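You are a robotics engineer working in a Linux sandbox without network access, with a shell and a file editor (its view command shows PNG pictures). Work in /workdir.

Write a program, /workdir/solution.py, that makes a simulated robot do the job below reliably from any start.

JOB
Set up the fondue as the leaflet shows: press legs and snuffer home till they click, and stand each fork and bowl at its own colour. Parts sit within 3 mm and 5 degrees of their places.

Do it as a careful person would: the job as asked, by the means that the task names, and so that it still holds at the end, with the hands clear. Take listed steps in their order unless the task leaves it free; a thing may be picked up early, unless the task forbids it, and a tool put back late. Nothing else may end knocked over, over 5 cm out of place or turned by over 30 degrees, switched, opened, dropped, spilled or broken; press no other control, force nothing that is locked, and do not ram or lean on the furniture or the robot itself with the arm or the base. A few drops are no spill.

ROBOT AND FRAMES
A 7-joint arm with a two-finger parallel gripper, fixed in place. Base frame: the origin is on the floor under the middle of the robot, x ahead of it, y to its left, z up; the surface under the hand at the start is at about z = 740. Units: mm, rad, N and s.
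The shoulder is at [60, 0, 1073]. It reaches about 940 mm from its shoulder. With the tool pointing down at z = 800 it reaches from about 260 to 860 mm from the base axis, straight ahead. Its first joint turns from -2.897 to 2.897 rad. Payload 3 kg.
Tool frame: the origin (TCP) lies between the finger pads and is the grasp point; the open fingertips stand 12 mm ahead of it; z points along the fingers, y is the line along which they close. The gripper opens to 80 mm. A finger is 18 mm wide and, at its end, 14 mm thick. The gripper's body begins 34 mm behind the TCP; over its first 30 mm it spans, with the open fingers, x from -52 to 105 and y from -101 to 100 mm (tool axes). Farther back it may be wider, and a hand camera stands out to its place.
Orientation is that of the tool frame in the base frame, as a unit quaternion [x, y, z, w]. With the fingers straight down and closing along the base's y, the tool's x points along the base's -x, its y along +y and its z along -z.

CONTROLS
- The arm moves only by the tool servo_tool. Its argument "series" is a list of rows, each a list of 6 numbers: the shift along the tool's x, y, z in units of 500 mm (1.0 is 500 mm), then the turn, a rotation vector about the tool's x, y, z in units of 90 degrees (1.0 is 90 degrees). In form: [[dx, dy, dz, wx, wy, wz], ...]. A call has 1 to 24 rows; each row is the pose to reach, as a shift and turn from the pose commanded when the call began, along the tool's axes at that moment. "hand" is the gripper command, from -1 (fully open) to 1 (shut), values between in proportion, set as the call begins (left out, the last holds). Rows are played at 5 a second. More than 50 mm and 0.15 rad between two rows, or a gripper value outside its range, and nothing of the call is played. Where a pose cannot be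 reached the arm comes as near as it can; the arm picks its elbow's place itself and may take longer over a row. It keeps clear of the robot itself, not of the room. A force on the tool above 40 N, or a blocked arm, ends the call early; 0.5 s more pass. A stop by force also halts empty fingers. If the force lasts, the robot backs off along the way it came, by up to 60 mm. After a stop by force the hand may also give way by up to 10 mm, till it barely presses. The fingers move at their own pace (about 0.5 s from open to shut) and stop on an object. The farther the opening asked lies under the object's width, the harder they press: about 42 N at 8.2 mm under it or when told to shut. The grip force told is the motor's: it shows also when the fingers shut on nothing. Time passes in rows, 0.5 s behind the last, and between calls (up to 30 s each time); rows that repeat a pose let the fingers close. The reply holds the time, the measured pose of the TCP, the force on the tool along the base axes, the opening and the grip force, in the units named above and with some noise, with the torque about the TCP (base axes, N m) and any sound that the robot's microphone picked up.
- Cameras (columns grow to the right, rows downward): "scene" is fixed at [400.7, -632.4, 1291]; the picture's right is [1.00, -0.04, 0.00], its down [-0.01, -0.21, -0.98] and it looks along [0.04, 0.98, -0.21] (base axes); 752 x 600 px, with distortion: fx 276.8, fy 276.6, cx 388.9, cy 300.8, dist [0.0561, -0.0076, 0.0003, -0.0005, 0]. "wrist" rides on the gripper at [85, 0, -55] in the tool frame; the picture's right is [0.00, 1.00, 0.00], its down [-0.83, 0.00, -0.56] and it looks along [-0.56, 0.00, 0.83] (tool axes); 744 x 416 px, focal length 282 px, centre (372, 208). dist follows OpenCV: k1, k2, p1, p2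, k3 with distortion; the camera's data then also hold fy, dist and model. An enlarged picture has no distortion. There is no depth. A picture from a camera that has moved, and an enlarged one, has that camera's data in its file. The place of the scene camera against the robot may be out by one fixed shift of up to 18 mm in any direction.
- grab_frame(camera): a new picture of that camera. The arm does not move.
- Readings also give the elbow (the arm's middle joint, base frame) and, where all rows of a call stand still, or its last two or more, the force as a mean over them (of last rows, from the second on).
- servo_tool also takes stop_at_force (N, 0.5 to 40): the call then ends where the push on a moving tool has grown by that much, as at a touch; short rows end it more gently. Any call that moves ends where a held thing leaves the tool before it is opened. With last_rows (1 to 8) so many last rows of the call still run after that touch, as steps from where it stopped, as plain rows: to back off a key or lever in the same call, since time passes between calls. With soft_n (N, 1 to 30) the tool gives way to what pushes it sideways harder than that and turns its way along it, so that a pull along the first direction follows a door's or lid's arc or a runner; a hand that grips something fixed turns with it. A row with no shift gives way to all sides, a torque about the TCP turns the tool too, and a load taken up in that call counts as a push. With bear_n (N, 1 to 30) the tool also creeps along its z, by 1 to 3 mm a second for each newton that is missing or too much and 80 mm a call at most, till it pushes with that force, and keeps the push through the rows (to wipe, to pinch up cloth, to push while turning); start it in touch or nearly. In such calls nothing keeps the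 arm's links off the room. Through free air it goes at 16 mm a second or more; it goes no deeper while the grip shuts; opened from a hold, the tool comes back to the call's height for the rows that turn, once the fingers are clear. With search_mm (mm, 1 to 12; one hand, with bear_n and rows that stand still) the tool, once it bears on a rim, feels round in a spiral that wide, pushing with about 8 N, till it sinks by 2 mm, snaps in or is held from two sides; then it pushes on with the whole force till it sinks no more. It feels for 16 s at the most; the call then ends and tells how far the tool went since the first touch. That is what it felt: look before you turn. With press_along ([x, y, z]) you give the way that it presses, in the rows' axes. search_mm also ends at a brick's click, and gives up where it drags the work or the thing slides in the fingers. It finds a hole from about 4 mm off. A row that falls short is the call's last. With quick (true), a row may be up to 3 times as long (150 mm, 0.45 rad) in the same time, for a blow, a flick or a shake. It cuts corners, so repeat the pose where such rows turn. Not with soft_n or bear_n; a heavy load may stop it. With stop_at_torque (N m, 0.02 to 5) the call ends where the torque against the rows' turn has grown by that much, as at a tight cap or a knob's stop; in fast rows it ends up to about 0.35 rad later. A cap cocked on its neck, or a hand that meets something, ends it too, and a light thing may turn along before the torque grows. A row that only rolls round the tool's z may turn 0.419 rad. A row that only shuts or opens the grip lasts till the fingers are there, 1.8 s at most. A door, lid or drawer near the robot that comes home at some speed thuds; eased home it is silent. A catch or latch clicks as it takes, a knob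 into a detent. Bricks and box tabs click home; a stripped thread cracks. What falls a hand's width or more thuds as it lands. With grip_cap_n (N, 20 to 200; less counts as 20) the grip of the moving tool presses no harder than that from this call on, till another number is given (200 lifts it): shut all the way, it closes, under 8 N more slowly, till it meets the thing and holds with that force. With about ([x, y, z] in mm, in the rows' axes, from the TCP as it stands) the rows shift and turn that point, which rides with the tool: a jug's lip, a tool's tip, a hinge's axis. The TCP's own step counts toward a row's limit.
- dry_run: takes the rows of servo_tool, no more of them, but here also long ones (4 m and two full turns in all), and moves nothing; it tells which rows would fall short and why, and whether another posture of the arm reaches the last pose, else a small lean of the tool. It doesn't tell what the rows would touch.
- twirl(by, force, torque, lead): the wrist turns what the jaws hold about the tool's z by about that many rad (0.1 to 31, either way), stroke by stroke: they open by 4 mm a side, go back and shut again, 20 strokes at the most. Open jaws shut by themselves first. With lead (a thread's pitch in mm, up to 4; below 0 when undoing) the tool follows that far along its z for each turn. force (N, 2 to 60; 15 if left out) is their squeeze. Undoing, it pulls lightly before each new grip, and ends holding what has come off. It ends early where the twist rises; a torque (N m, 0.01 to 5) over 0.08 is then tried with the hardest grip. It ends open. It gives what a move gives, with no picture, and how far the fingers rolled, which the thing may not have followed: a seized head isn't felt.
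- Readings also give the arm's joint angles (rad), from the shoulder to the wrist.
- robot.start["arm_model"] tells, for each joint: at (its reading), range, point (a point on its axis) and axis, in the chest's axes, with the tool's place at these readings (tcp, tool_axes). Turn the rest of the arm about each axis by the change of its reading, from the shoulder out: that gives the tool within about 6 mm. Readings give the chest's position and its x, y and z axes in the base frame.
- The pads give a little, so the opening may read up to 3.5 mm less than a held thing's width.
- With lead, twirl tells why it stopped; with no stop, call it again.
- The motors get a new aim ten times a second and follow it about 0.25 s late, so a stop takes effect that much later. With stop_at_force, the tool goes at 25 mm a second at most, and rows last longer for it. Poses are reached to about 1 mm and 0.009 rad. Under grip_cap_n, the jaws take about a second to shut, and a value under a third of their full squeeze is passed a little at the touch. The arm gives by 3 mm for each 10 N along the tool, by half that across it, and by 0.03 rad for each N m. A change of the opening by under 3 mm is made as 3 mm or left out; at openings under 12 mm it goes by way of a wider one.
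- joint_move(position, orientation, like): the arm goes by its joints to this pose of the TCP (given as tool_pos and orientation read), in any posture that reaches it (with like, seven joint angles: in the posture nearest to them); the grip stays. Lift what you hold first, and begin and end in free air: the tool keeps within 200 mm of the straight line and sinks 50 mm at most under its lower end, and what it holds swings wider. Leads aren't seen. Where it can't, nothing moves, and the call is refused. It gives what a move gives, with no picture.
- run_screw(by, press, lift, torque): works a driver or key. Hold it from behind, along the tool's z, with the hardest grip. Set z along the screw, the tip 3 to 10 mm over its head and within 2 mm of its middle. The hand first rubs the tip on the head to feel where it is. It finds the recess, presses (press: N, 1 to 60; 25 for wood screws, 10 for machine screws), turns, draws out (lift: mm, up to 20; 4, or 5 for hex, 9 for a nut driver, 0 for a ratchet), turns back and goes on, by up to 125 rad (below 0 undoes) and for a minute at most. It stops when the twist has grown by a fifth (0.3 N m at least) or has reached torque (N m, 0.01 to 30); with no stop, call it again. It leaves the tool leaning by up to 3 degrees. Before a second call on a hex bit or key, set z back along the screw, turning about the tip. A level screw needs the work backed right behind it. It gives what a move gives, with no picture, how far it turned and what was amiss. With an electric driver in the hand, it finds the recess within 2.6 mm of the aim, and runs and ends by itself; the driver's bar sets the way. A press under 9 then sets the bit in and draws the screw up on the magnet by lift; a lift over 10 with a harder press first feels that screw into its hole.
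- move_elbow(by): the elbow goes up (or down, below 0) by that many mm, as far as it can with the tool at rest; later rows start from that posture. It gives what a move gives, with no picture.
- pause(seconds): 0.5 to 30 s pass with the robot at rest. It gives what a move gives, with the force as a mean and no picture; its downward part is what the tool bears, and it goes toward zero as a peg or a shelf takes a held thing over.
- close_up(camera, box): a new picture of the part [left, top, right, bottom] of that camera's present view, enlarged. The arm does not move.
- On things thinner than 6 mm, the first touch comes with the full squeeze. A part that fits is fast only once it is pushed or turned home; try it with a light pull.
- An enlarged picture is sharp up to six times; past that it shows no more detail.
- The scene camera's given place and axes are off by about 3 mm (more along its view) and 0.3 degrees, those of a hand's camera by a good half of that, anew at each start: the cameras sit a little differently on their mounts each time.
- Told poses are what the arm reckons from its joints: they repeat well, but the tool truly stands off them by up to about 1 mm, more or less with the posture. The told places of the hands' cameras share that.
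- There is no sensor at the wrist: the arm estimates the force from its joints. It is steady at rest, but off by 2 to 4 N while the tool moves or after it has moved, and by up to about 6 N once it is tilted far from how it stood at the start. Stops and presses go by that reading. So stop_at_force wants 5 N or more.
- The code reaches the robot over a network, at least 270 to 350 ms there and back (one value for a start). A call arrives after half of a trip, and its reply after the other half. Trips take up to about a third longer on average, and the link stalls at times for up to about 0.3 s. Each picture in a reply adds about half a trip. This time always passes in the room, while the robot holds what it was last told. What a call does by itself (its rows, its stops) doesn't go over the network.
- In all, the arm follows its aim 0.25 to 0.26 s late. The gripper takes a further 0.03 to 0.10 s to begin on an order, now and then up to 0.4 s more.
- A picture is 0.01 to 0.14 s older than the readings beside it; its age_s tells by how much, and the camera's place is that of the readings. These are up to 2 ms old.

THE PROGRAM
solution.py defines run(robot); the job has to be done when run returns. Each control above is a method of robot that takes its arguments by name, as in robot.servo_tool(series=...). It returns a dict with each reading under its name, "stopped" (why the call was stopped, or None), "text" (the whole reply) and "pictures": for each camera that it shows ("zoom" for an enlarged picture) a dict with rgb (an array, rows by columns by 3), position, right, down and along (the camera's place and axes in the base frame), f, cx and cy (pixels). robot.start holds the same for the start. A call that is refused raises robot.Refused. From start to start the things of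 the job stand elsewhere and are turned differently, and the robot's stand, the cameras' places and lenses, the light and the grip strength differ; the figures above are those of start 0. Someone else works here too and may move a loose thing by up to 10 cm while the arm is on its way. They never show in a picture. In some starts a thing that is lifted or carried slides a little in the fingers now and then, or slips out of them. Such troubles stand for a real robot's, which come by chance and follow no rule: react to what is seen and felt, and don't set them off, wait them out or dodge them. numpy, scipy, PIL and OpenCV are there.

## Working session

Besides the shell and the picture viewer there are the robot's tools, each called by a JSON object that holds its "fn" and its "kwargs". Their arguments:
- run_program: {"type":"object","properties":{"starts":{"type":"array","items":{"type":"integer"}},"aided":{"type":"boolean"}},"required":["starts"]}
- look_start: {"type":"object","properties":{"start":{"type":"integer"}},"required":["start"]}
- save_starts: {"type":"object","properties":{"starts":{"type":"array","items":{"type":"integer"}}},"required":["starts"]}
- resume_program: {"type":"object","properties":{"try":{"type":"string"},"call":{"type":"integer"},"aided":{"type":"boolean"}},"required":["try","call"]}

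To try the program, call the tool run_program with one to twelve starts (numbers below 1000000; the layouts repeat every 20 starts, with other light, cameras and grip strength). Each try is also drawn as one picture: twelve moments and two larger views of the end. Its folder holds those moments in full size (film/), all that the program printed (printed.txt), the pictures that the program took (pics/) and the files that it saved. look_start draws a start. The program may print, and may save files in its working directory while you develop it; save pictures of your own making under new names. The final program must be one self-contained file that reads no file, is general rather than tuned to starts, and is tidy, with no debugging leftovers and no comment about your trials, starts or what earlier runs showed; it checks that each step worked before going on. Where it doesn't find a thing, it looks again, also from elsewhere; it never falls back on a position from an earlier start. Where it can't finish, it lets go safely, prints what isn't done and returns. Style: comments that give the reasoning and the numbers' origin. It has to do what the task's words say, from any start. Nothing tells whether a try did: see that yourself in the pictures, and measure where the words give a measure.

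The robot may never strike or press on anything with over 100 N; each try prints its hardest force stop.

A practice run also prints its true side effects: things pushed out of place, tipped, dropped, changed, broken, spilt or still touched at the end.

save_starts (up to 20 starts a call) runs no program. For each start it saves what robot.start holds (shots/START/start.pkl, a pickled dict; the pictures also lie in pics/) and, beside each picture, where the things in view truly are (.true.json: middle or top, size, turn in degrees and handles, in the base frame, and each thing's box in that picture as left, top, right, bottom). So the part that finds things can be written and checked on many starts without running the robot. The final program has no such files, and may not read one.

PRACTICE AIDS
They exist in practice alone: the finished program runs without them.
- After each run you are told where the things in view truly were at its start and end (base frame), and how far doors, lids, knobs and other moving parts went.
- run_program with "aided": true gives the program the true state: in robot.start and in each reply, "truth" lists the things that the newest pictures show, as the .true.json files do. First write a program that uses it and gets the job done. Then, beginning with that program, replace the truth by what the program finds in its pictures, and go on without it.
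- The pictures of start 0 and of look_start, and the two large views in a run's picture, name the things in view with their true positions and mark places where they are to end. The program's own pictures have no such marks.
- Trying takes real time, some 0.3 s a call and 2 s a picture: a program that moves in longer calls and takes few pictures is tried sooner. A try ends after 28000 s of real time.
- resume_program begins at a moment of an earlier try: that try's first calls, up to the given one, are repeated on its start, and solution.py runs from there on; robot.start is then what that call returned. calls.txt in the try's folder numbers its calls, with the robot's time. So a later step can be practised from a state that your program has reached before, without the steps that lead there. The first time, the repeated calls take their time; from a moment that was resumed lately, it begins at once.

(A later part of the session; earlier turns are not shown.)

```bash
cd /workdir && cat src/c_planning.py src/d_arm.py
```

```text
# ---------------------------------------------------------------------------------------------
# Planning: where the hand has room, and which posture of the arm lasts through a whole move
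# ---------------------------------------------------------------------------------------------

def box(x, y, z, step):
    """Points on the faces of a box."""
    ticks = [np.linspace(a, b, 1 + int(np.ceil(abs(b - a) / step))) for a, b in (x, y, z)]
    points = np.stack(np.meshgrid(*ticks, indexing="ij"), -1)
    on_face = np.ones(points.shape[:3], bool)
    on_face[1:-1, 1:-1, 1:-1] = False
    return points[on_face]


def finger_points(gap):
    """Both fingers in the tool frame: 14 mm thick at the tip and 26 mm at the shank."""
    one = box((-9, 9), (0, 14), (-35, 11.5), 3.6)
    one[:, 1] = gap / 2 + one[:, 1] * np.interp(one[:, 2], (-22, -6), (26 / 14, 1))
    return np.vstack([one, one * (1, -1, 1)])


# The rest of the hand in the tool frame, measured in side views: the gripper's body, the block
# opposite the camera, the camera's bracket and housing, and the arm's last link with its grip.
HAND = np.vstack([
    box((-19, 19), (-101, 101), (-55, -35), 11), box((-27, 27), (-101, 101), (-105, -55), 14),
    box((-52, -25), (-17, 17), (-80, -44), 10), box((30, 80), (-8, 8), (-98, -75), 12),
    *[segment((a[0], y, a[1]), (b[0], y, b[1]), 4)[0] for y in (-13, 0, 13)
      for a, b in (((76, -62), (97, -49)), ((97, -49), (113, -70)), ((113, -70), (92, -84)))],
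    *[circle(0, 0, z, 45, 20)[0] for z in (-110, -135, -165)],
    box((-22, 22), (-92, -44), (-165, -120), 15)])
LINK_RADIUS = 70  # covers the wrist's joints and the forearm


class Relief:
    """Height maps of everything on the table, each grown sideways by one of the margins. All
    approaches are vertical, so what is above these maps can be reached and left."""

    MARGINS = (0.6, 4, 8, 14, 20, LINK_RADIUS)
    HALF = 700  # half the side of the mapped square around the board

    def __init__(self, board, things, shoulder):
        self.board, self.into, self.maps = board, inv(board), {}
        chunks = sorted((carried(self.into @ thing.pose, chunk) for thing in things
                         for chunk in thing.shape.chunks), key=lambda c: c[:, 2].max())
        chunks.append(circle(*carried(self.into, shoulder) + 70 * UP, 90, 24)[0])  # own column
        for margin in self.MARGINS:
            cell = max(0.7, margin / 5)
            x = np.arange(-self.HALF, self.HALF, cell, dtype=np.float32)
            heights = np.zeros((len(x), len(x)), np.float32)
            for chunk in chunks:
                grown = (chunk[:, None, :2] + circle(0, 0, 0, margin, 12)[0][:, :2]).reshape(-1, 2)
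                hull = cv2.convexHull(np.rint((grown + self.HALF) / cell).astype(np.int32))
                cv2.fillConvexPoly(heights, hull, float(chunk[:, 2].max()))
            # The leaflet, an A3 sheet at up to 66 degrees, stands 170 mm or more behind the
            # board's middle. Beyond the trays, whatever lies there is given 120 mm.
            y = x[:, None] + margin
            leaflet = np.clip(2.2 * (y - 170), 0, 280) * (abs(x) < 310 + margin)
            unknown = np.float32(120) * ((y > 300) | (abs(x) + margin > 580))
            self.maps[margin] = cell, np.maximum(heights, np.maximum(leaflet, unknown))

    def depth(self, points, margin, floor=0.0):
        """How far the points (base frame) lie under the map, or under a floor above the table."""
        cell, heights = self.maps[margin]
        local = carried(self.into, points)
        at = np.clip(np.rint((local[..., :2] + self.HALF) / cell), 0, len(heights) - 1).astype(int)
        return np.maximum(heights[at[..., 1], at[..., 0]], floor) - local[..., 2]

    def lift(self, poses, cloud, margin, floor=0.0):
        """For each tool pose, how far it must rise to bring the cloud (tool frame) clear."""
        return self.depth(carried(poses, cloud), margin, floor).max(1)

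    def tightness(self, poses, gap, floor=TRAY):
        """A cost for how close the hand comes to things at each pose; infinite if it touches.
        The body always gets the next wider margin, and stays over the trays' rims."""
        cost, fingers = np.full(len(poses), np.inf), finger_points(gap)
        for narrow, wide, price in zip(self.MARGINS, self.MARGINS[1:], (5, 2, 0.6, 0)):
            cost[(self.lift(poses, fingers, narrow, floor) < -0.5)
                 & (self.lift(poses, HAND, wide, RIMS) < -7)] = price
        return cost

    def clear_height(self, way, cloud):
        """The least height of the TCP at which the cloud passes along the way. Close to the two
        ends the margin narrows, as it must where a part stands beside another."""
        poses = np.array([way[0], *subdivided(way, 10, 0.08)])
        from_end = np.min([norm(poses[:, :2, 3] - end[:2, 3], axis=1)
                           + 100 * norm(poses[:, :3, 0] - end[:3, 0], axis=1)
                           for end in (way[0], way[-1])], 0)
        level = np.searchsorted((12, 30, 50), from_end)
        return max((poses[level == k, 2, 3]
                    + self.lift(poses[level == k], cloud, self.MARGINS[k], CLUTTER)).max()
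                   for k in set(level))

    def travel(self, start, end):
        """The corners of a way that takes the empty hand up, across and down."""
        z = self.clear_height([start, end], np.vstack([HAND, finger_points(20),
                                                       finger_points(80)])) + 25
        if z < min(start[2, 3], end[2, 3]):
            return [end]
        return [at_height(start, max(z, start[2, 3])), at_height(end, max(z, end[2, 3])), end]

    def carries(self, start, end, cloud, leave):
        """Level ways from over start to over end, each as low as it can be: straight, or in an
        arc round the board's middle, where the stove grows. With their costs, the least first.
        They pass at least `leave` over the end, so that the empty hand can go back by them."""
        centre = self.board[:3, 3]
        a, b = start[:3, 3] - centre, end[:3, 3] - centre
        sweep_angle = wrapped(bearing(b) - bearing(a))
        roll = turn_vector(start[:3, :3].T @ end[:3, :3])
        ways = [[start, end]]
        for angle in (sweep_angle, sweep_angle - np.copysign(2 * np.pi, sweep_angle)):
            for bulge in (0, 50):
                ways.append([
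                    pose(centre + heading(bearing(a) + s * angle)
                         * ((1 - s) * norm(a[:2]) + s * norm(b[:2]) + bulge * np.sin(np.pi * s)),
                         start[:3, :3] @ turn(s * roll)) for s in np.linspace(0, 1, 17)])
        options = []
        for way in ways:
            z = max(self.clear_height(way, cloud) + 12, start[2, 3] + 15, end[2, 3] + leave)
            way = [at_height(T, z) for T in way]
            length = sum(apart(A, B)[0] for A, B in zip(way, way[1:]))
            options.append(((z - end[2, 3]) / 80 + length / 700, way))
        return sorted(options, key=lambda option: option[0])


class Chain:
    """The arm's kinematics, for many postures at once."""

    def __init__(self, start):
        model = start["arm_model"]
        chest = pose(start["chest position"], np.array(start["chest axes"]).T)
        self.at, (self.low, self.high) = np.array(model["at"]), np.array(model["range"]).T
        self.points = carried(chest, model["point"])
        self.axes = unit(np.array(model["axis"]) @ chest[:3, :3].T)
        self.crosses = [np.cross(np.eye(3), axis) for axis in self.axes]
        self.tool = chest @ pose(model["tcp"], squared_up(np.array(model["tool_axes"]).T))
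        self.shoulder = self.points[0]

    def forward(self, q):
        """The TCP, the tool's axes, and each joint's point and axis."""
        R, t = np.tile(np.eye(3), (len(q), 1, 1)), np.zeros((len(q), 3))
        points, axes = np.empty((2, len(q), 7, 3))
        for i, K in enumerate(self.crosses):
            points[:, i], axes[:, i] = R @ self.points[i] + t, R @ self.axes[i]
            angle = (q[:, i] - self.at[i])[:, None, None]
            R = R @ (np.eye(3) + np.sin(angle) * K + (1 - np.cos(angle)) * (K @ K))
            t = points[:, i] - R @ self.points[i]
        return R @ self.tool[:3, 3] + t, R @ self.tool[:3, :3], points, axes

    def step(self, q, T, centring=None):
        """One least-motion step towards T, as the robot makes them; with centring, the spare
        freedom moves the joints off their limits. Also gives the miss before the step (mm, a
        radian counting 300) and the elbow, a point in the forearm and the wrist's two joints."""
        tcp, R, points, axes = self.forward(q)
        D = T[..., :3, :3] @ R.transpose(0, 2, 1)
        twist = (D - D.transpose(0, 2, 1))[:, [2, 0, 1], [1, 2, 0]] / np.sqrt(
            np.maximum(1 + np.trace(D, axis1=1, axis2=2), 1e-6))[:, None]
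        miss = np.c_[(T[..., :3, 3] - tcp) / 300, twist]
        Jt = np.concatenate([np.cross(axes, tcp[:, None] - points) / 300, axes], 2)
        # A joint that is pushed against its limit drops out, and the others make up for it.
        push = (Jt @ np.linalg.solve(Jt.transpose(0, 2, 1) @ Jt + 1e-4 * np.eye(6),
                                     miss[..., None]))[..., 0]
        Jt[((q <= self.low) & (push < 0)) | ((q >= self.high) & (push > 0))] = 0
        J, drift = Jt.transpose(0, 2, 1), np.zeros_like(q)
        if centring is not None:
            drift = 0.01 / (q - self.low + 0.1) ** 2 - 0.01 / (self.high - q + 0.1) ** 2
            drift *= centring * np.minimum(1, 0.15 / (abs(drift).max(1, keepdims=True) + 1e-9))
        move = drift + (Jt @ np.linalg.solve(J @ Jt + 1e-4 * np.eye(6),
                                             miss[..., None] - J @ drift[..., None]))[..., 0]
        move *= np.minimum(1, 0.4 / (abs(move).max(1, keepdims=True) + 1e-9))
        elbow, wrist, head = points[:, 3], points[:, 4], tcp - 207 * R[:, :, 2]
        return (np.clip(q + move, self.low, self.high), 300 * norm(miss, axis=1),
                np.stack([elbow, (elbow + 2 * wrist) / 3, wrist, head], 1))

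    def slack(self, q, miss, links, relief):
        """Each posture's least angle to a joint limit; -1 if it misses the pose, if the wrist or
        forearm would touch something, or if the elbow is farther back than the robot allows."""
        free = ((relief.depth(links[:, 1:], LINK_RADIUS).max(1) < -LINK_RADIUS)
                & (links[:, 0, 0] > self.shoulder[0] - 135))
        return np.where(free & (miss < 3), np.minimum(q - self.low, self.high - q).min(1), -1)

    def postures(self, poses, count, relief, varied=False):
        """For each pose, count postures from scattered beginnings, and their slack. They are the
        best for that pose, or, if varied, also those that may suit what comes after it."""
        T = np.repeat(poses, count, 0)
        centring = np.linspace(0, 1, len(T))[:, None] ** 4 if varied else 1.0
        spread = np.random.default_rng(0).uniform([-1.2, -0.3, -1, 1.3, -2.5, 0, -3.3],
                                                  [1.2, 1, 1, 2.8, 2.5, 1.8, 1.8], (len(T), 7))
        spread[:, 0] += bearing((T[:, :3, 3] - self.shoulder).T)
        q = np.clip(spread, self.low, self.high)
        for i in range(45):
            q, miss, links = self.step(q, T, centring if i < 40 else None)
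        return q, self.slack(q, miss, links, relief)

    def follow(self, q, way, relief):
        """Where the postures q end if the tool is servoed along the way, and their least slack."""
        least = np.full(len(q), np.inf)
        for T in subdivided(way, 25, 0.1):
            before = q
            for _ in range(3):
                q, miss, links = self.step(q, T)
            # A joint that races is near a singularity, where the real arm may go another way.
            least = np.minimum.reduce([least, self.slack(q, miss, links, relief),
                                       0.6 - abs(q - before).max(1)])
            if least.max() < 0:
                break
        return q, least


def strain(slack):
    """A cost for coming near a joint limit. The real joints stray from the reckoned ones by some
    0.02 rad, and the aim is corrected by a few mm on the way. At a limit, six joints remain."""
    return np.where(slack < 0, np.inf, 10 * np.maximum(0.35 - slack, 0) + 4 * (slack < 0.06))


# ---------------------------------------------------------------------------------------------
# The arm
# ---------------------------------------------------------------------------------------------

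class Mishap(Exception):
    """A step did not go as it should."""


class Lost(Mishap):
    """A mishap that leaves the part's place in doubt."""


class Arm:
    """Moves in base-frame poses. Rows count from the pose last commanded, which is kept in `aim`;
    `tool` is the measured pose."""

    def __init__(self, robot):
        self.robot, self.chain, self.clicks = robot, Chain(robot.start), 0
        self.read(robot.start)
        self.aim = self.tool
        camera = camera_pose(robot.start["pictures"]["wrist"])
        self.mount = self.told_mount = inv(self.chain.tool) @ camera

    def read(self, reply):
        self.tool = pose(reply["tool_pos"], Rotation.from_quat(reply["orientation"]).as_matrix())
        self.joints, self.gap = np.array(reply["joint angles"]), reply["finger_gap"]
        self.clicks += any(line.startswith("heard") and ("snap" in line or "click" in line)
                           for line in reply["text"].splitlines())
        return reply["stopped"]

    def rows(self, poses):
        return [[*(T[:3, 3] / 500), *(turn_vector(T[:3, :3]) / (90 * DEG))]
                for T in inv(self.aim) @ np.array(poses)]

    def play(self, poses, **options):
        """One row for each pose. Says whether the touch asked for ended the move."""
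        for first in range(0, len(poses), 24):
            some = poses[first:first + 24]
            stopped = self.read(self.robot.servo_tool(series=self.rows(some), **options))
            start, self.aim = self.aim, some[-1]
            if stopped and "as much as was asked" in stopped:
                line = unit(self.aim[:3, 3] - start[:3, 3])
                self.aim = shifted(start, line * (line @ (self.tool[:3, 3] - start[:3, 3])))
                return True
            if stopped:
                self.aim = self.tool
                raise Mishap(stopped.split(";")[0])
        return False

    def move(self, way, pace=40, **options):
        """Through free air, pace mm a row. At a joint limit the arm falls short without a word,
        so the end is checked; poses are normally reached to 1 mm and 0.009 rad."""
        distance, angle = np.max([apart(self.aim, T) for T in way], 0)
        if distance > 0.1 or angle > 0.001 or options:
            self.play(subdivided([self.aim, *way], pace, min(pace / 250, 0.14)), **options)
        distance, angle = apart(self.tool, self.aim)
        if distance > 6 or angle > 0.06:
            self.aim = self.tool
            raise Mishap(f"the arm fell {distance:.0f} mm short")

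    def travel(self, way):
        """The arm cuts corners within a call, so each rise or descent is a call of its own."""
        stretch = []
        for T, then in zip(way, [*way[1:], None]):
            before = stretch[-1] if stretch else self.aim
            stretch.append(T)
            if then is None or np.ptp([before[2, 3], T[2, 3], then[2, 3]]) > 0.1:
                self.move(stretch)
                stretch = []

    def reaches(self, way):
        """Whether the robot itself reckons that it can follow the way, which it takes in 24 rows."""
        way = [way[int(round(i))] for i in np.linspace(0, len(way) - 1, min(len(way), 24))]
        return "would fall short" not in self.robot.dry_run(series=self.rows(way))

    def rise(self, by, pace=25):
        self.move([shifted(self.aim, UP * by)], pace)

    def lower(self, by, pace, force=7, **options):
        """Straight down until a touch; says whether there was one. The force reading wanders by
        up to 4 N in motion, hence 7 N. Short rows keep the overshoot small."""
        return self.play(subdivided([self.aim, shifted(self.aim, -UP * by)], pace, 1),
                         stop_at_force=force, **options)

    def correct(self, goal, within, point=(0, 0, 0)):
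        """Brings the measured tool to the goal, and above all this point (tool frame) of it.
        The joints stick for steps under 0.5 mm, so less can't be asked for."""
        if apart(self.tool, goal)[1] > 0.012 or apart(self.tool, goal)[0] > 3:
            self.move([goal @ inv(self.tool) @ self.aim], 12)
        for _ in range(3):
            off = carried(goal, point) - carried(self.tool, point)
            if norm(off[:2]) < within and abs(off[2]) < 2:
                break
            self.play([shifted(self.aim, off * min(0.85, 10 / norm(off)))])

    def jump(self, T, posture):
        stopped = self.read(self.robot.joint_move(
            position=list(T[:3, 3]), orientation=list(Rotation.from_matrix(T[:3, :3]).as_quat()),
            like=list(posture)))
        self.aim = self.tool
        if stopped:
            raise Mishap(stopped.split(";")[0])

    def fingers(self, opening):
        self.play([self.aim], hand=hand_for(opening))

    def view(self, points=None):
        """A wrist picture, enlarged (up to the sharp six times) on the points if given."""
        whole = self.robot.start["pictures"]["wrist"]
        size, zoom = np.array(whole["rgb"].shape[1::-1]), 1
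        if points is not None:
            v = carried(inv(self.tool @ self.mount), points)
            at = np.clip((whole["cx"], whole["cy"]) + whole["f"] * v[:, :2]
                         / np.maximum(v[:, 2:], 1), 0, size)
            zoom = min(6, *(size / (np.ptp(at, axis=0) + 24)))
        if zoom < 1.25:
            picture = self.robot.grab_frame(camera="wrist")["pictures"]["wrist"]
        else:
            half = size / zoom / 2
            middle = np.clip((at.min(0) + at.max(0)) / 2, half, size - half)
            corners = [int(round(c)) for c in (*(middle - half), *(middle + half))]
            picture = self.robot.close_up(camera="wrist", box=corners)["pictures"]["zoom"]
        return View(picture, self.told_mount, self.mount, self.gap)


def hand_for(opening):
    return float(np.clip(1 - opening / 40, -1, 1))
```

```bash
cd /workdir && cat src/e_scene.py src/b_vision.py
```

```text
# ---------------------------------------------------------------------------------------------
# The parts, how each is held, and what is known of them
# ---------------------------------------------------------------------------------------------

# tool: its pose in the part's frame; width: of what is pinched; opening: for coming down over it.
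Grip = namedtuple("Grip", "cost tool width opening")
ROUND = 48  # how many turns about its axis are tried for a part that may stand any way round


def flank_grips(height, width, opening, tilts, outs=(0,), cost=0.0):
    """Grips across a round part's axis, the first tilt being the best. `out` draws the hand back
    from the axis: for room beside the stove, or for the fingertips over a part that lies flat."""
    return [Grip(cost + abs(tilt - tilts[0]) / 20 + out / 8,
                 tool_pose((-np.sign(tilt) * out, 0, height), 0, tilt * DEG), width, opening)
            for tilt in tilts for out in outs if tilt or not out]


def wall_grips(radius, height, width, opening, bearings, flare=0):
    """Grips from above along the wall of a part that is too wide for the fingers."""
    return [Grip(abs(a - bearings[0]) / 40,
                 spin(a * DEG) @ pose((radius, 0, height), turn((0, flare * DEG, 0)))
                 @ tool_pose((0, 0, 0), side * DEG), width, opening)
            for a in bearings for side in (90, -90)]


class Part(Thing):
    """base, offset: its seat, as the thing that carries it and the place on that (board's axes).
    entry: how far above the seat it first meets that thing. folds: in how many ways it fits.
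    rest: its height as it is laid out; girth: its axis's height if it can lie on its side."""

    def __init__(self, name, shape, base, offset, entry, grips, folds=ROUND, clicks=False,
                 rest=TRAY, girth=None):
        super().__init__(name, shape)
        self.base, self.offset, self.entry, self.grips = base, np.array(offset), entry, grips
        self.folds, self.clicks, self.rest, self.girth = folds, clicks, rest, girth
        # How it looks as it is laid out, after a fall, and in the hand.
        self.packed = self.loose = self.in_hand = shape
        self.untouched = True  # it rests as it was laid out, so its height and tilt are known
        self.last_pose, self.view, self.done = None, None, False
        self.disproved, self.failed_picks = [], []
        self.needs = [base] if isinstance(base, Part) else []
        # How it may be off on its seat (see fit), and the point about which it turns there.
        self.play, self.pivot, self.topples = (2, 2, 0.7, 0.02, 0.02, 0.03), shape.probe, False


def make_parts(board, tubes, coasters):
    """The parts in the leaflet's order. Forks and bowls are taken from the far end of their rows,
    so that none has to be carried over one that stands already."""
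    burner = Part("burner", BURNER, board, UP * DECK, 6,
                  flank_grips(23, 56, 74, (0, 15, -15, 30, -30, 45, -45)), girth=28)
    snuffer = Part("snuffer", SNUFFER, burner, UP * 26, 9,
                   flank_grips(25.5, 16, 36, (0,)) + flank_grips(27.5, 16, 36, (12, -12), cost=1)
                   + flank_grips(13, 56, 72, (0, 15, -15, 30, -30, 45, -45), cost=2), clicks=True)
    leg_grips = (flank_grips(64, 13, 28, (0, 12, -12, 24, -24, 36, -36))
                 + flank_grips(58, 13, 28, (-45, 45, -60), (8.5,), cost=2))
    legs = [Part(f"leg {i + 1}", LEG, board, socket + UP * 21, 8, leg_grips, clicks=True, girth=6.5)
            for i, socket in enumerate(SOCKETS)]
    for leg in legs:
        leg.packed = LEG_IN_CUP
    ring = Part("ring", RING, board, UP * 97, 8, wall_grips(62, 10, 22, 34, (0, 20, -20)),
                folds=4, rest=RAILS)
    ring.needs = legs
    pot = Part("pot", POT, ring, UP * 3, 6,
               wall_grips(63.9, 68, 3.4, 24, (90, 65, 115, 40, 140), flare=3), folds=2)
    # With the camera on the handle's side, it looks down along the upright fork at the tube.
    # In the rack the handles are 19 mm apart, so an opening of 17.5 centres a finger between them.
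    fork_grips = (flank_grips(174, 12, 17.5, (-70, -62), (2, 8.5))
                  + flank_grips(174, 12, 15, (-70,), (2,), cost=2))
    forks = [Part(f"{colour} fork", fork_shape(colour), board, place + UP * DECK, 55, fork_grips,
                  rest=24, girth=6) for colour, place in tubes]
    for fork in forks:
        fork.packed = fork.loose = fork_shape(fork.shape.colour, lies=True)
        fork.in_hand = HELD_FORK
        fork.play, fork.pivot, fork.topples = (1, 1, 0.3, 0.06, 0.06, 0.01), UP * 27, True
    bowl_grips = flank_grips(29, 56, 68, (30, 24), (4,)) + flank_grips(29, 56, 68, (-46,), (4,), 1)
    bowls = [Part(f"{colour} bowl", bowl_shape(colour), board, place + UP * DECK, 6, bowl_grips)
             for colour, place in coasters]
    return [burner, snuffer, *legs, ring, pot, *forks, *bowls]


# How far a pose may be off (see fit): on a known level face, or resting in any way.
ROUGH = (5, 5, 4, 1e-4, 1e-4, 0.04)
LEVEL = (3, 3, 0.5, 0.003, 0.003, 0.05)
ASKEW = (3, 3, 4, 0.1, 0.1, 0.1)
MATCH, SURE = 0.45, 0.66  # the least score of a true match, and one that no false match reaches


class Scene:
    """What is known about the table."""

    def __init__(self, shoulder):
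        self.shoulder = shoulder
        self.board, self.parts, self.fittings = Thing("board", BOARD), [], []
        self.floor_spots = []  # where wide parts stood on a tray's bare floor

    def things(self, but=None):
        return [thing for thing in (self.board, *self.parts, *self.fittings)
                if thing.pose is not None and thing is not but]

    def relief(self, but=None):
        """A part that is being looked for still counts where it was last."""
        lost = [Thing(part.name, part.shape, part.last_pose) for part in self.parts
                if part.pose is None and part.last_pose is not None]
        return Relief(self.board.pose, self.things(but) + lost, self.shoulder)

    def seat(self, part, like=None):
        """Where the part belongs; of the ways it fits there, the one nearest to `like`."""
        axes = self.board.pose[:3, :3]
        if like is not None:
            angle = turn_vector(axes.T @ upright(like)[:3, :3])[2]
            off = 0 if part.folds == ROUND else wrapped(angle, 2 * np.pi / part.folds)
            axes = axes @ turn(UP * (angle - off))
        return pose(part.base.pose[:3, 3] + self.board.pose[:3, :3] @ part.offset, axes)

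    def vacant_spots(self, part):
        """Poses on the trays at which a part with a wide foot can stand now."""
        return [T for T in self.floor_spots if part.shape.solids[0, 4] > 20 and not any(
            norm(other.hull[:, :2] - T[:2, 3], axis=1).min() < 45 for other in self.things())]

    def shift(self, thing, T):
        """Gives a thing a new pose; what has been set on it goes along."""
        for part in self.parts:
            if part.done and part.base is thing:
                self.shift(part, T @ inv(thing.pose) @ part.pose)
        thing.pose = T

    def refined(self, views, thing, T, spread, shape=None, frame=None):
        """The thing's pose near T, and its score in the last view."""
        shape = shape or thing.shape
        frame = pose(carried(T, shape.probe)) if frame is None else frame
        others = [other for other in self.things(thing)
                  if not (shape is LEG_IN_CUP and other.shape is CUP)
                  and any(view.overlapping([other], carried(T, shape.hull)) for view in views)]
        T = match(views, shape, T, spread, others, frame)
        return T, score(views[-1], shape, T, others)

    def ruled_out(self, part, T):
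        """Whether the part can't be at T: something else is there, or a look has disproved it."""
        axis = carried(T, np.outer(np.linspace(0.1, 0.9, 9), UP * part.shape.height))
        return (axis[:, 2].min() < self.board.pose[2, 3] - 3
                or any(other.shape.holds(carried(inv(other.pose), axis), 2).mean() > 0.3
                       for other in self.things(part) if other.shape is not CUP)
                or any(norm(axis[4] - place) < 12 for place in part.disproved))

    def postures(self, part, anyhow):
        """The ways in which the part may rest, as poses with its probe over the origin."""
        table, yaw = self.board.pose[2, 3], bearing(self.board.pose[:3, 0])
        floors = [TRAY / 2, DECK] if anyhow else []
        turns = np.arange(0, 360, 7.5) * DEG
        spins = [0] if part.folds == ROUND else turns[:ROUND // part.folds:2]
        if part.entry > 20:  # a fork cannot stand on its tines
            found = [lying(yaw + a, table + part.rest)
                     for a in (turns if anyhow else np.arange(-102, -77, 4) * DEG)]
        else:
            found = [spin(yaw + a, UP * (table + z)) for a in spins for z in {part.rest, *floors}]
        if anyhow:
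            found += [spin(yaw + a, UP * self.seat(part)[2, 3]) for a in spins]
        if part.girth:
            found += [lying(a, table + z + part.girth) for a in turns for z in floors]
        return [shifted(T, -carried(T, part.shape.probe) * (1, 1, 0)) for T in found]

    def candidates(self, view, part, centre, reach, anyhow):
        """Likely poses of the part within reach of centre, with their scores, the best first."""
        shape, view = part.loose if anyhow else part.packed, view.without(self.things(part))
        found = [self.refined([view], part, T, ASKEW if anyhow else LEVEL, shape)
                 for T in sweep(view, shape, self.postures(part, anyhow), centre, reach,
                                3.3 if anyhow else 2.5, 6)]
        return sorted((f for f in found if not self.ruled_out(part, f[0])), key=lambda f: -f[1])


def places_by_colour(views, board, places, spots, colours):
    """Pairs each colour with the place on the board whose spots show the most of it."""
    votes = np.zeros((len(places), len(colours)))
    for view in views:
        for i, place in enumerate(places):
            at = view.index(view.pixels(carried(board, place + spots)))
            votes[i] += [np.mean(view.painted(colour)[at] > 0) for colour in colours]
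    return [(colours[k], places[i]) for i, k in zip(*linear_sum_assignment(-votes))]


def calibrated(views, board, told_mount):
    """The board's pose and the camera's true mount that best explain all views. In each view the
    board is first fitted freely; its edges' pixels there are what is to be explained."""
    seen = []
    for view in views:
        T = match([view], BOARD, board, (4, 4, 4, 0.01, 0.01, 0.02), (), board)
        T = fit([view], BOARD, T, (6, 6, 6, 0.03, 0.03, 0.03), (), T, (1.5, 0.8))
        points = BOARD.outline(T, view, most=100)[0]
        points = points[view.shows(carried(T, points))]
        if score(view, BOARD, T) > 0.7 * MATCH:
            seen.append((view, points, view.pixels(carried(T, points))))

    def unpacked(x):
        # The mount is good to about 1.5 mm and 0.003 rad; the board lies level.
        return (shifted(board, 10 * x[:3]) @ spin(0.05 * x[3]),
                told_mount @ pose(1.5 * x[4:7], turn(0.003 * x[7:])))

    def misses(x):
        T, mount = unpacked(x)
        out = [x]
        for view, points, pixels in seen:
            view.remount(mount)
            # All of a view's points share the error of the arm's pose, about half a pixel.
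            out.append((view.pixels(carried(T, points)) - pixels).ravel()
                       / (0.5 * np.sqrt(len(points) / 4)))
        return np.concatenate(out)

    return unpacked(least_squares(misses, np.zeros(10)).x)


# ---------------------------------------------------------------------------------------------
# Seeing
# ---------------------------------------------------------------------------------------------

# Hue (degrees, from and to) and least saturation of the paints. The gaps leave room for a colour
# cast; the wooden table and board lie between red and yellow.
PAINTS = {"red": (-25, 14, 0.42), "yellow": (36, 66, 0.55), "green": (62, 170, 0.18),
          "blue": (185, 240, 0.25), "purple": (255, 335, 0.22)}


def finger_corners(gap, side):
    """Tool-frame corners of a finger's tip and of its shank, measured in side views."""
    def ring(z, half, *faces):
        return [(x, side * (gap / 2 + y), z) for x in (-half, half) for y in faces]
    return (ring(11.5, 9, 0, 14) + ring(-6, 9, 0, 14),
            ring(-6, 9, 7, 14) + ring(-22, 10.5, 13, 26) + ring(-36, 10.5, 13, 26))


def camera_pose(picture):
    axes = np.c_[picture["right"], picture["down"], picture["along"]]
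    return pose(picture["position"], squared_up(axes))


class View:
    """One picture with its camera. `tool` is where the tool was when it was taken."""

    def __init__(self, picture, told_mount, mount, gap):
        self.tool = camera_pose(picture) @ inv(told_mount)
        self.f = picture["f"]
        self.centre = np.array([picture["cx"], picture["cy"]]) - 0.5  # as an array index
        self.image = cv2.GaussianBlur(np.asarray(picture["rgb"], np.float32), (0, 0), 0.8)
        self.size = np.array(self.image.shape[1::-1])
        self.cache = {}
        self.remount(mount)
        self.open = np.ones(self.image.shape[:2], np.uint8)
        self.open[:2], self.open[-2:], self.open[:, :2], self.open[:, -2:] = 0, 0, 0, 0
        for side in (-1, 1):
            for corners in finger_corners(gap, side):
                self.cover(carried(self.tool, corners))

    def cover(self, corners):
        """Takes a convex body, with a narrow border, out of the part of the picture that counts."""
        if self.depth(corners).min() > 10:
            hull = cv2.convexHull(self.pixels(corners).astype(np.int32))
            cv2.fillConvexPoly(self.open, hull, 0)
            cv2.polylines(self.open, [hull], True, 0, int(self.f / 70))

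    def without(self, things):
        """The view with these things covered, so that they can't be taken for something else.
        The board's top stays, since a part may lie on it."""
        view = copy(self)
        view.open, view.cache = self.open.copy(), {}
        for thing in things:
            for chunk in thing.shape.chunks:
                if np.ptp(chunk[:, 0]) < 200:
                    view.cover(carried(thing.pose, chunk))
        return view

    def overlapping(self, things, points):
        """Those of the things that share some of the picture with the points."""
        at = self.pixels(points)
        boxes = [self.pixels(thing.hull) for thing in things]
        return [thing for thing, box in zip(things, boxes)
                if (box.min(0) < at.max(0) + 20).all() and (box.max(0) > at.min(0) - 20).all()]

    def remount(self, mount):
        self.camera = self.tool @ mount
        self.eye = self.camera[:3, 3]

    def depth(self, points):
        return np.maximum((points - self.eye) @ self.camera[:3, 2], 1.0)

    def pixels(self, points, moves=np.eye(4)):
        v = carried(inv(self.camera) @ moves, points)
        return self.centre + self.f * v[..., :2] / np.maximum(v[..., 2:], 1.0)

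    def index(self, pixels):
        whole = np.clip(np.rint(pixels), 0, self.size - 1).astype(np.int32)
        return whole[..., 1], whole[..., 0]

    def shows(self, points):
        """Whether the points are in the picture and not behind a finger."""
        return self.open[self.index(self.pixels(points))] > 0

    def normals(self, points, steps):
        along = unit(self.pixels(points + 0.1 * steps) - self.pixels(points))
        return np.stack([along[..., 1], -along[..., 0]], -1)

    def painted(self, colour):
        """How strongly each pixel shows this colour; 0 where it can't be of it."""
        if colour not in self.cache:
            hue, saturation, value = cv2.split(cv2.cvtColor(self.image / 255, cv2.COLOR_RGB2HSV))
            if colour in PAINTS:
                first, last, least = PAINTS[colour]
                paint = saturation * ((hue - first) % 360 < last - first) * (saturation > least)
            elif colour == "dark":
                paint = (1 - value) * (saturation < 0.45) * (value < 0.52)
            else:
                paint = value * (saturation < 0.38) * (value > 0.35)
            self.cache[colour] = paint * self.open
        return self.cache[colour]

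    def edge_field(self, width):
        """Per pixel the doubled direction of the colour gradient, with a length that nears 1 at
        any clear edge. So an outline scores by how much of it lies on edges of its own direction,
        not by their contrast. `width` (pixels) is how far off an edge still counts."""
        level = int(np.clip(np.round(2 * np.log2(max(width, 1))), 0, 7))
        if level not in self.cache:
            blur = 2 ** (level / 2)
            image = cv2.GaussianBlur(self.image, (0, 0), 0.45 * blur) if level else self.image
            gx, gy = (cv2.Sobel(image, -1, *d) * (blur ** 0.7 / 8) for d in ((1, 0), (0, 1)))
            xx, yy, xy = (gx * gx).sum(2), (gy * gy).sum(2), (gx * gy).sum(2)
            # A gradient of 5 grey levels per pixel, well above the grain, counts half.
            self.cache[level] = (np.dstack([xx - yy, 2 * xy])
                                 * (self.open / (xx + yy + 25))[..., None]).astype(np.float32)
        return self.cache[level]

    def edges_near(self, pixels, normals, reach):
        """The sub-pixel place of the best edge within reach along each normal, and if found."""
        steps = np.arange(-np.ceil(reach.max()) - 1, np.ceil(reach.max()) + 1.1, 0.5)
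        at = (pixels[:, None] + steps[:, None] * normals[:, None]).astype(np.float32)
        profile = cv2.remap(self.image, at[..., 0], at[..., 1], cv2.INTER_LINEAR,
                            borderMode=cv2.BORDER_REPLICATE)
        slope, steps = norm(profile[:, 2:] - profile[:, :-2], axis=2), steps[1:-1]
        peak = (slope[:, 1:-1] >= slope[:, :-2]) & (slope[:, 1:-1] > slope[:, 2:])
        off = steps[1:-1] / reach[:, None]
        merit = np.sqrt(slope[:, 1:-1]) * np.exp(-off ** 2) * peak * (abs(off) < 1.1)
        k, i = merit.argmax(1) + 1, np.arange(len(pixels))
        a, b, c = slope[i, k - 1], slope[i, k], slope[i, k + 1]
        shift = steps[k] + 0.25 * (a - c) / np.minimum(a - 2 * b + c, -1e-6)
        return pixels + shift[:, None] * normals, (merit.max(1) > 0) & (b > 3)


def scores(view, shape, T, moves, slack, others=(), most=240):
    """How well the shape matches at T moved by each of the moves: about 0 for no match, 0.5 to
    0.9 for a true one. Edges may be off by slack (mm). What is out of sight lowers it a little."""
    points, steps = shape.outline(T, view, others, most)
    if len(points) < 8:
        return np.zeros(len(moves))
    points = carried(T, points)
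    n = view.normals(points, steps @ T[:3, :3].T)
    doubled = np.c_[n[:, 0] ** 2 - n[:, 1] ** 2, 2 * n[:, 0] * n[:, 1]].astype(np.float32)
    field = view.edge_field(slack * view.f / np.median(view.depth(points)))
    at = view.index(view.pixels(points, moves))
    # The ends of a long thin part weigh more than its flanks, which match any straight edge.
    weights = 1 / (1 + 0.9 * doubled @ doubled.mean(0))
    weights /= weights.mean()
    score = (np.einsum("kmc,mc->k", field[at], doubled * weights[:, None])
             / np.maximum(view.open[at] @ weights + 4, 0.45 * min(len(points), 160)))
    if shape.colour:
        paint, at = view.painted(shape.colour), view.index(view.pixels(carried(T, shape.spots), moves))
        share = ((paint[at] > 0).sum(1) + 0.5) / (view.open[at].sum(1) + 0.5)
        score *= np.interp(share, (0, 0.55), (0.3, 1))  # glare may wash out some of the spots
        if len(shape.halo):
            strength = paint[at].sum(1) / np.maximum((paint[at] > 0).sum(1), 1)
            at = view.index(view.pixels(carried(T, shape.halo), moves))
            alike = (paint[at] > 0.85 * strength[:, None]).sum(1) / (view.open[at].sum(1) + 1)
            score *= np.interp(alike, (0.07, 0.4), (1, 0.3))
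    return score


def score(view, shape, T, others=()):
    return scores(view, shape, T, np.eye(4)[None], 0.3, others, 1500)[0]


def grid(reach, step):
    """Level shifts."""
    a = np.arange(-np.ceil(reach / step), np.ceil(reach / step) + 0.5) * step
    return np.array([(x, y, 0) for x in a for y in a])


def sweep(view, shape, postures, centre, reach, step, count):
    """The best distinct matches within reach of centre; postures are poses over the origin.
    The outline changes little over a tile of 60 mm, so it is worked out once for each tile."""
    tile, found = grid(30, step), []
    for offset in grid(max(reach - 30, 0), 60):
        for posture in postures:
            T = shifted(posture, offset + (centre[0], centre[1], 0))
            probes = carried(T, shape.probe) + tile
            mask = view.painted(shape.colour) if shape.colour else view.open
            shifts = tile[(mask[view.index(view.pixels(probes))] > 0)
                          & (norm(tile + offset, axis=1) < reach)]
            if len(shifts):
                values = scores(view, shape, T, stacked(shifts), step, most=130)
                for _ in range(3):
                    k = values.argmax()
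                    found.append((values[k], shifted(T, shifts[k])))
                    values[norm(shifts - shifts[k], axis=1) < 10] = -1
    best = []
    for value, T in sorted(found, key=lambda f: -f[0]):
        if len(best) < count and value > 0.15 and all(
                norm(carried(T, shape.middle) - carried(B, shape.middle)) > 10
                or T[:3, 2] @ B[:3, 2] < 0.9 for B in best):
            best.append(T)
    return best


def match(views, shape, T, spread, others, frame):
    """The pose near T that matches the views best. spread is how far it may plausibly be off:
    three shifts and three turns in `frame`. Poses are scattered that widely, then ever more
    closely round the best so far; a plain fit would settle on the first shadow or highlight."""
    spread, random, x = np.array(spread, float), np.random.default_rng(0), np.zeros((1, 6))
    hull = carried(inv(frame) @ T, shape.hull[::5])

    def moves(x):
        return frame @ stacked(x[:, :3] * spread[:3], x[:, 3:] * spread[3:]) @ inv(frame)

    stray = max(norm(carried(inv(frame) @ move @ frame, hull) - hull, axis=1).mean()
                for move in moves(np.eye(6)))
    for width in (1.2, 0.6, 0.3, 0.15, 0.08):
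        x = np.vstack([x, *(x + width * random.normal(size=(1800 // len(x), *x.shape)))])
        values = np.mean([scores(view, shape, T, moves(x), 0.4 * width * stray, others)
                          for view in views], 0) - 0.003 * (x ** 2).sum(1)
        best = []
        for _ in range(12):
            best.append(x[values.argmax()])
            values[norm(x - best[-1], axis=1) < 1.2 * width] = -np.inf
        x = np.array(best)
    return fit(views, shape, moves(x[:1])[0] @ T, spread, others, frame, (0.8, 0.5))


def fit(views, shape, T, spread, others, frame, reaches):
    """Least-squares pose of the shape on the edges within each of the reaches (mm) in turn."""
    spread, inside, x = np.array(spread, float), inv(frame) @ T, np.zeros(6)

    def placed(x):
        return frame @ pose(x[:3] * spread[:3], turn(x[3:] * spread[3:])) @ inside

    def misses(x):
        return np.concatenate([((view.pixels(carried(placed(x), p)) - e) * n).sum(1) / blur
                               for view, p, e, n, blur in pairs])

    for reach in reaches:
        now, pairs = placed(x), []
        for view in views:
            points, steps = shape.outline(now, view, others)
            seen = view.shows(carried(now, points))
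            if seen.sum() >= 8:
                points, world = points[seen], carried(now, points[seen])
                n = view.normals(world, steps[seen] @ now[:3, :3].T)
                scale = view.f / view.depth(world)
                edge, ok = view.edges_near(view.pixels(world), n, np.maximum(reach * scale, 1.5))
                # An edge is good to 0.3 pixels, and the model to 0.1 mm.
                pairs.append((view, points[ok], edge[ok], n[ok], np.hypot(0.3, 0.1 * scale[ok])))
        if sum(len(pair[1]) for pair in pairs) < 8:
            break
        for _ in range(4):
            r = misses(x)
            J = np.array([(misses(x + 1e-3 * d) - r) / 1e-3 for d in np.eye(6)]).T
            # Strays count little, and neighbours err alike: some 40 points are independent.
            w = min(1, 40 / len(r)) / (1 + (r / max(2, 2.5 * np.median(abs(r)))) ** 2)
            x = x - np.linalg.solve(J.T @ (J * w[:, None]) + np.eye(6), J.T @ (r * w) + x)
    return placed(x)
```

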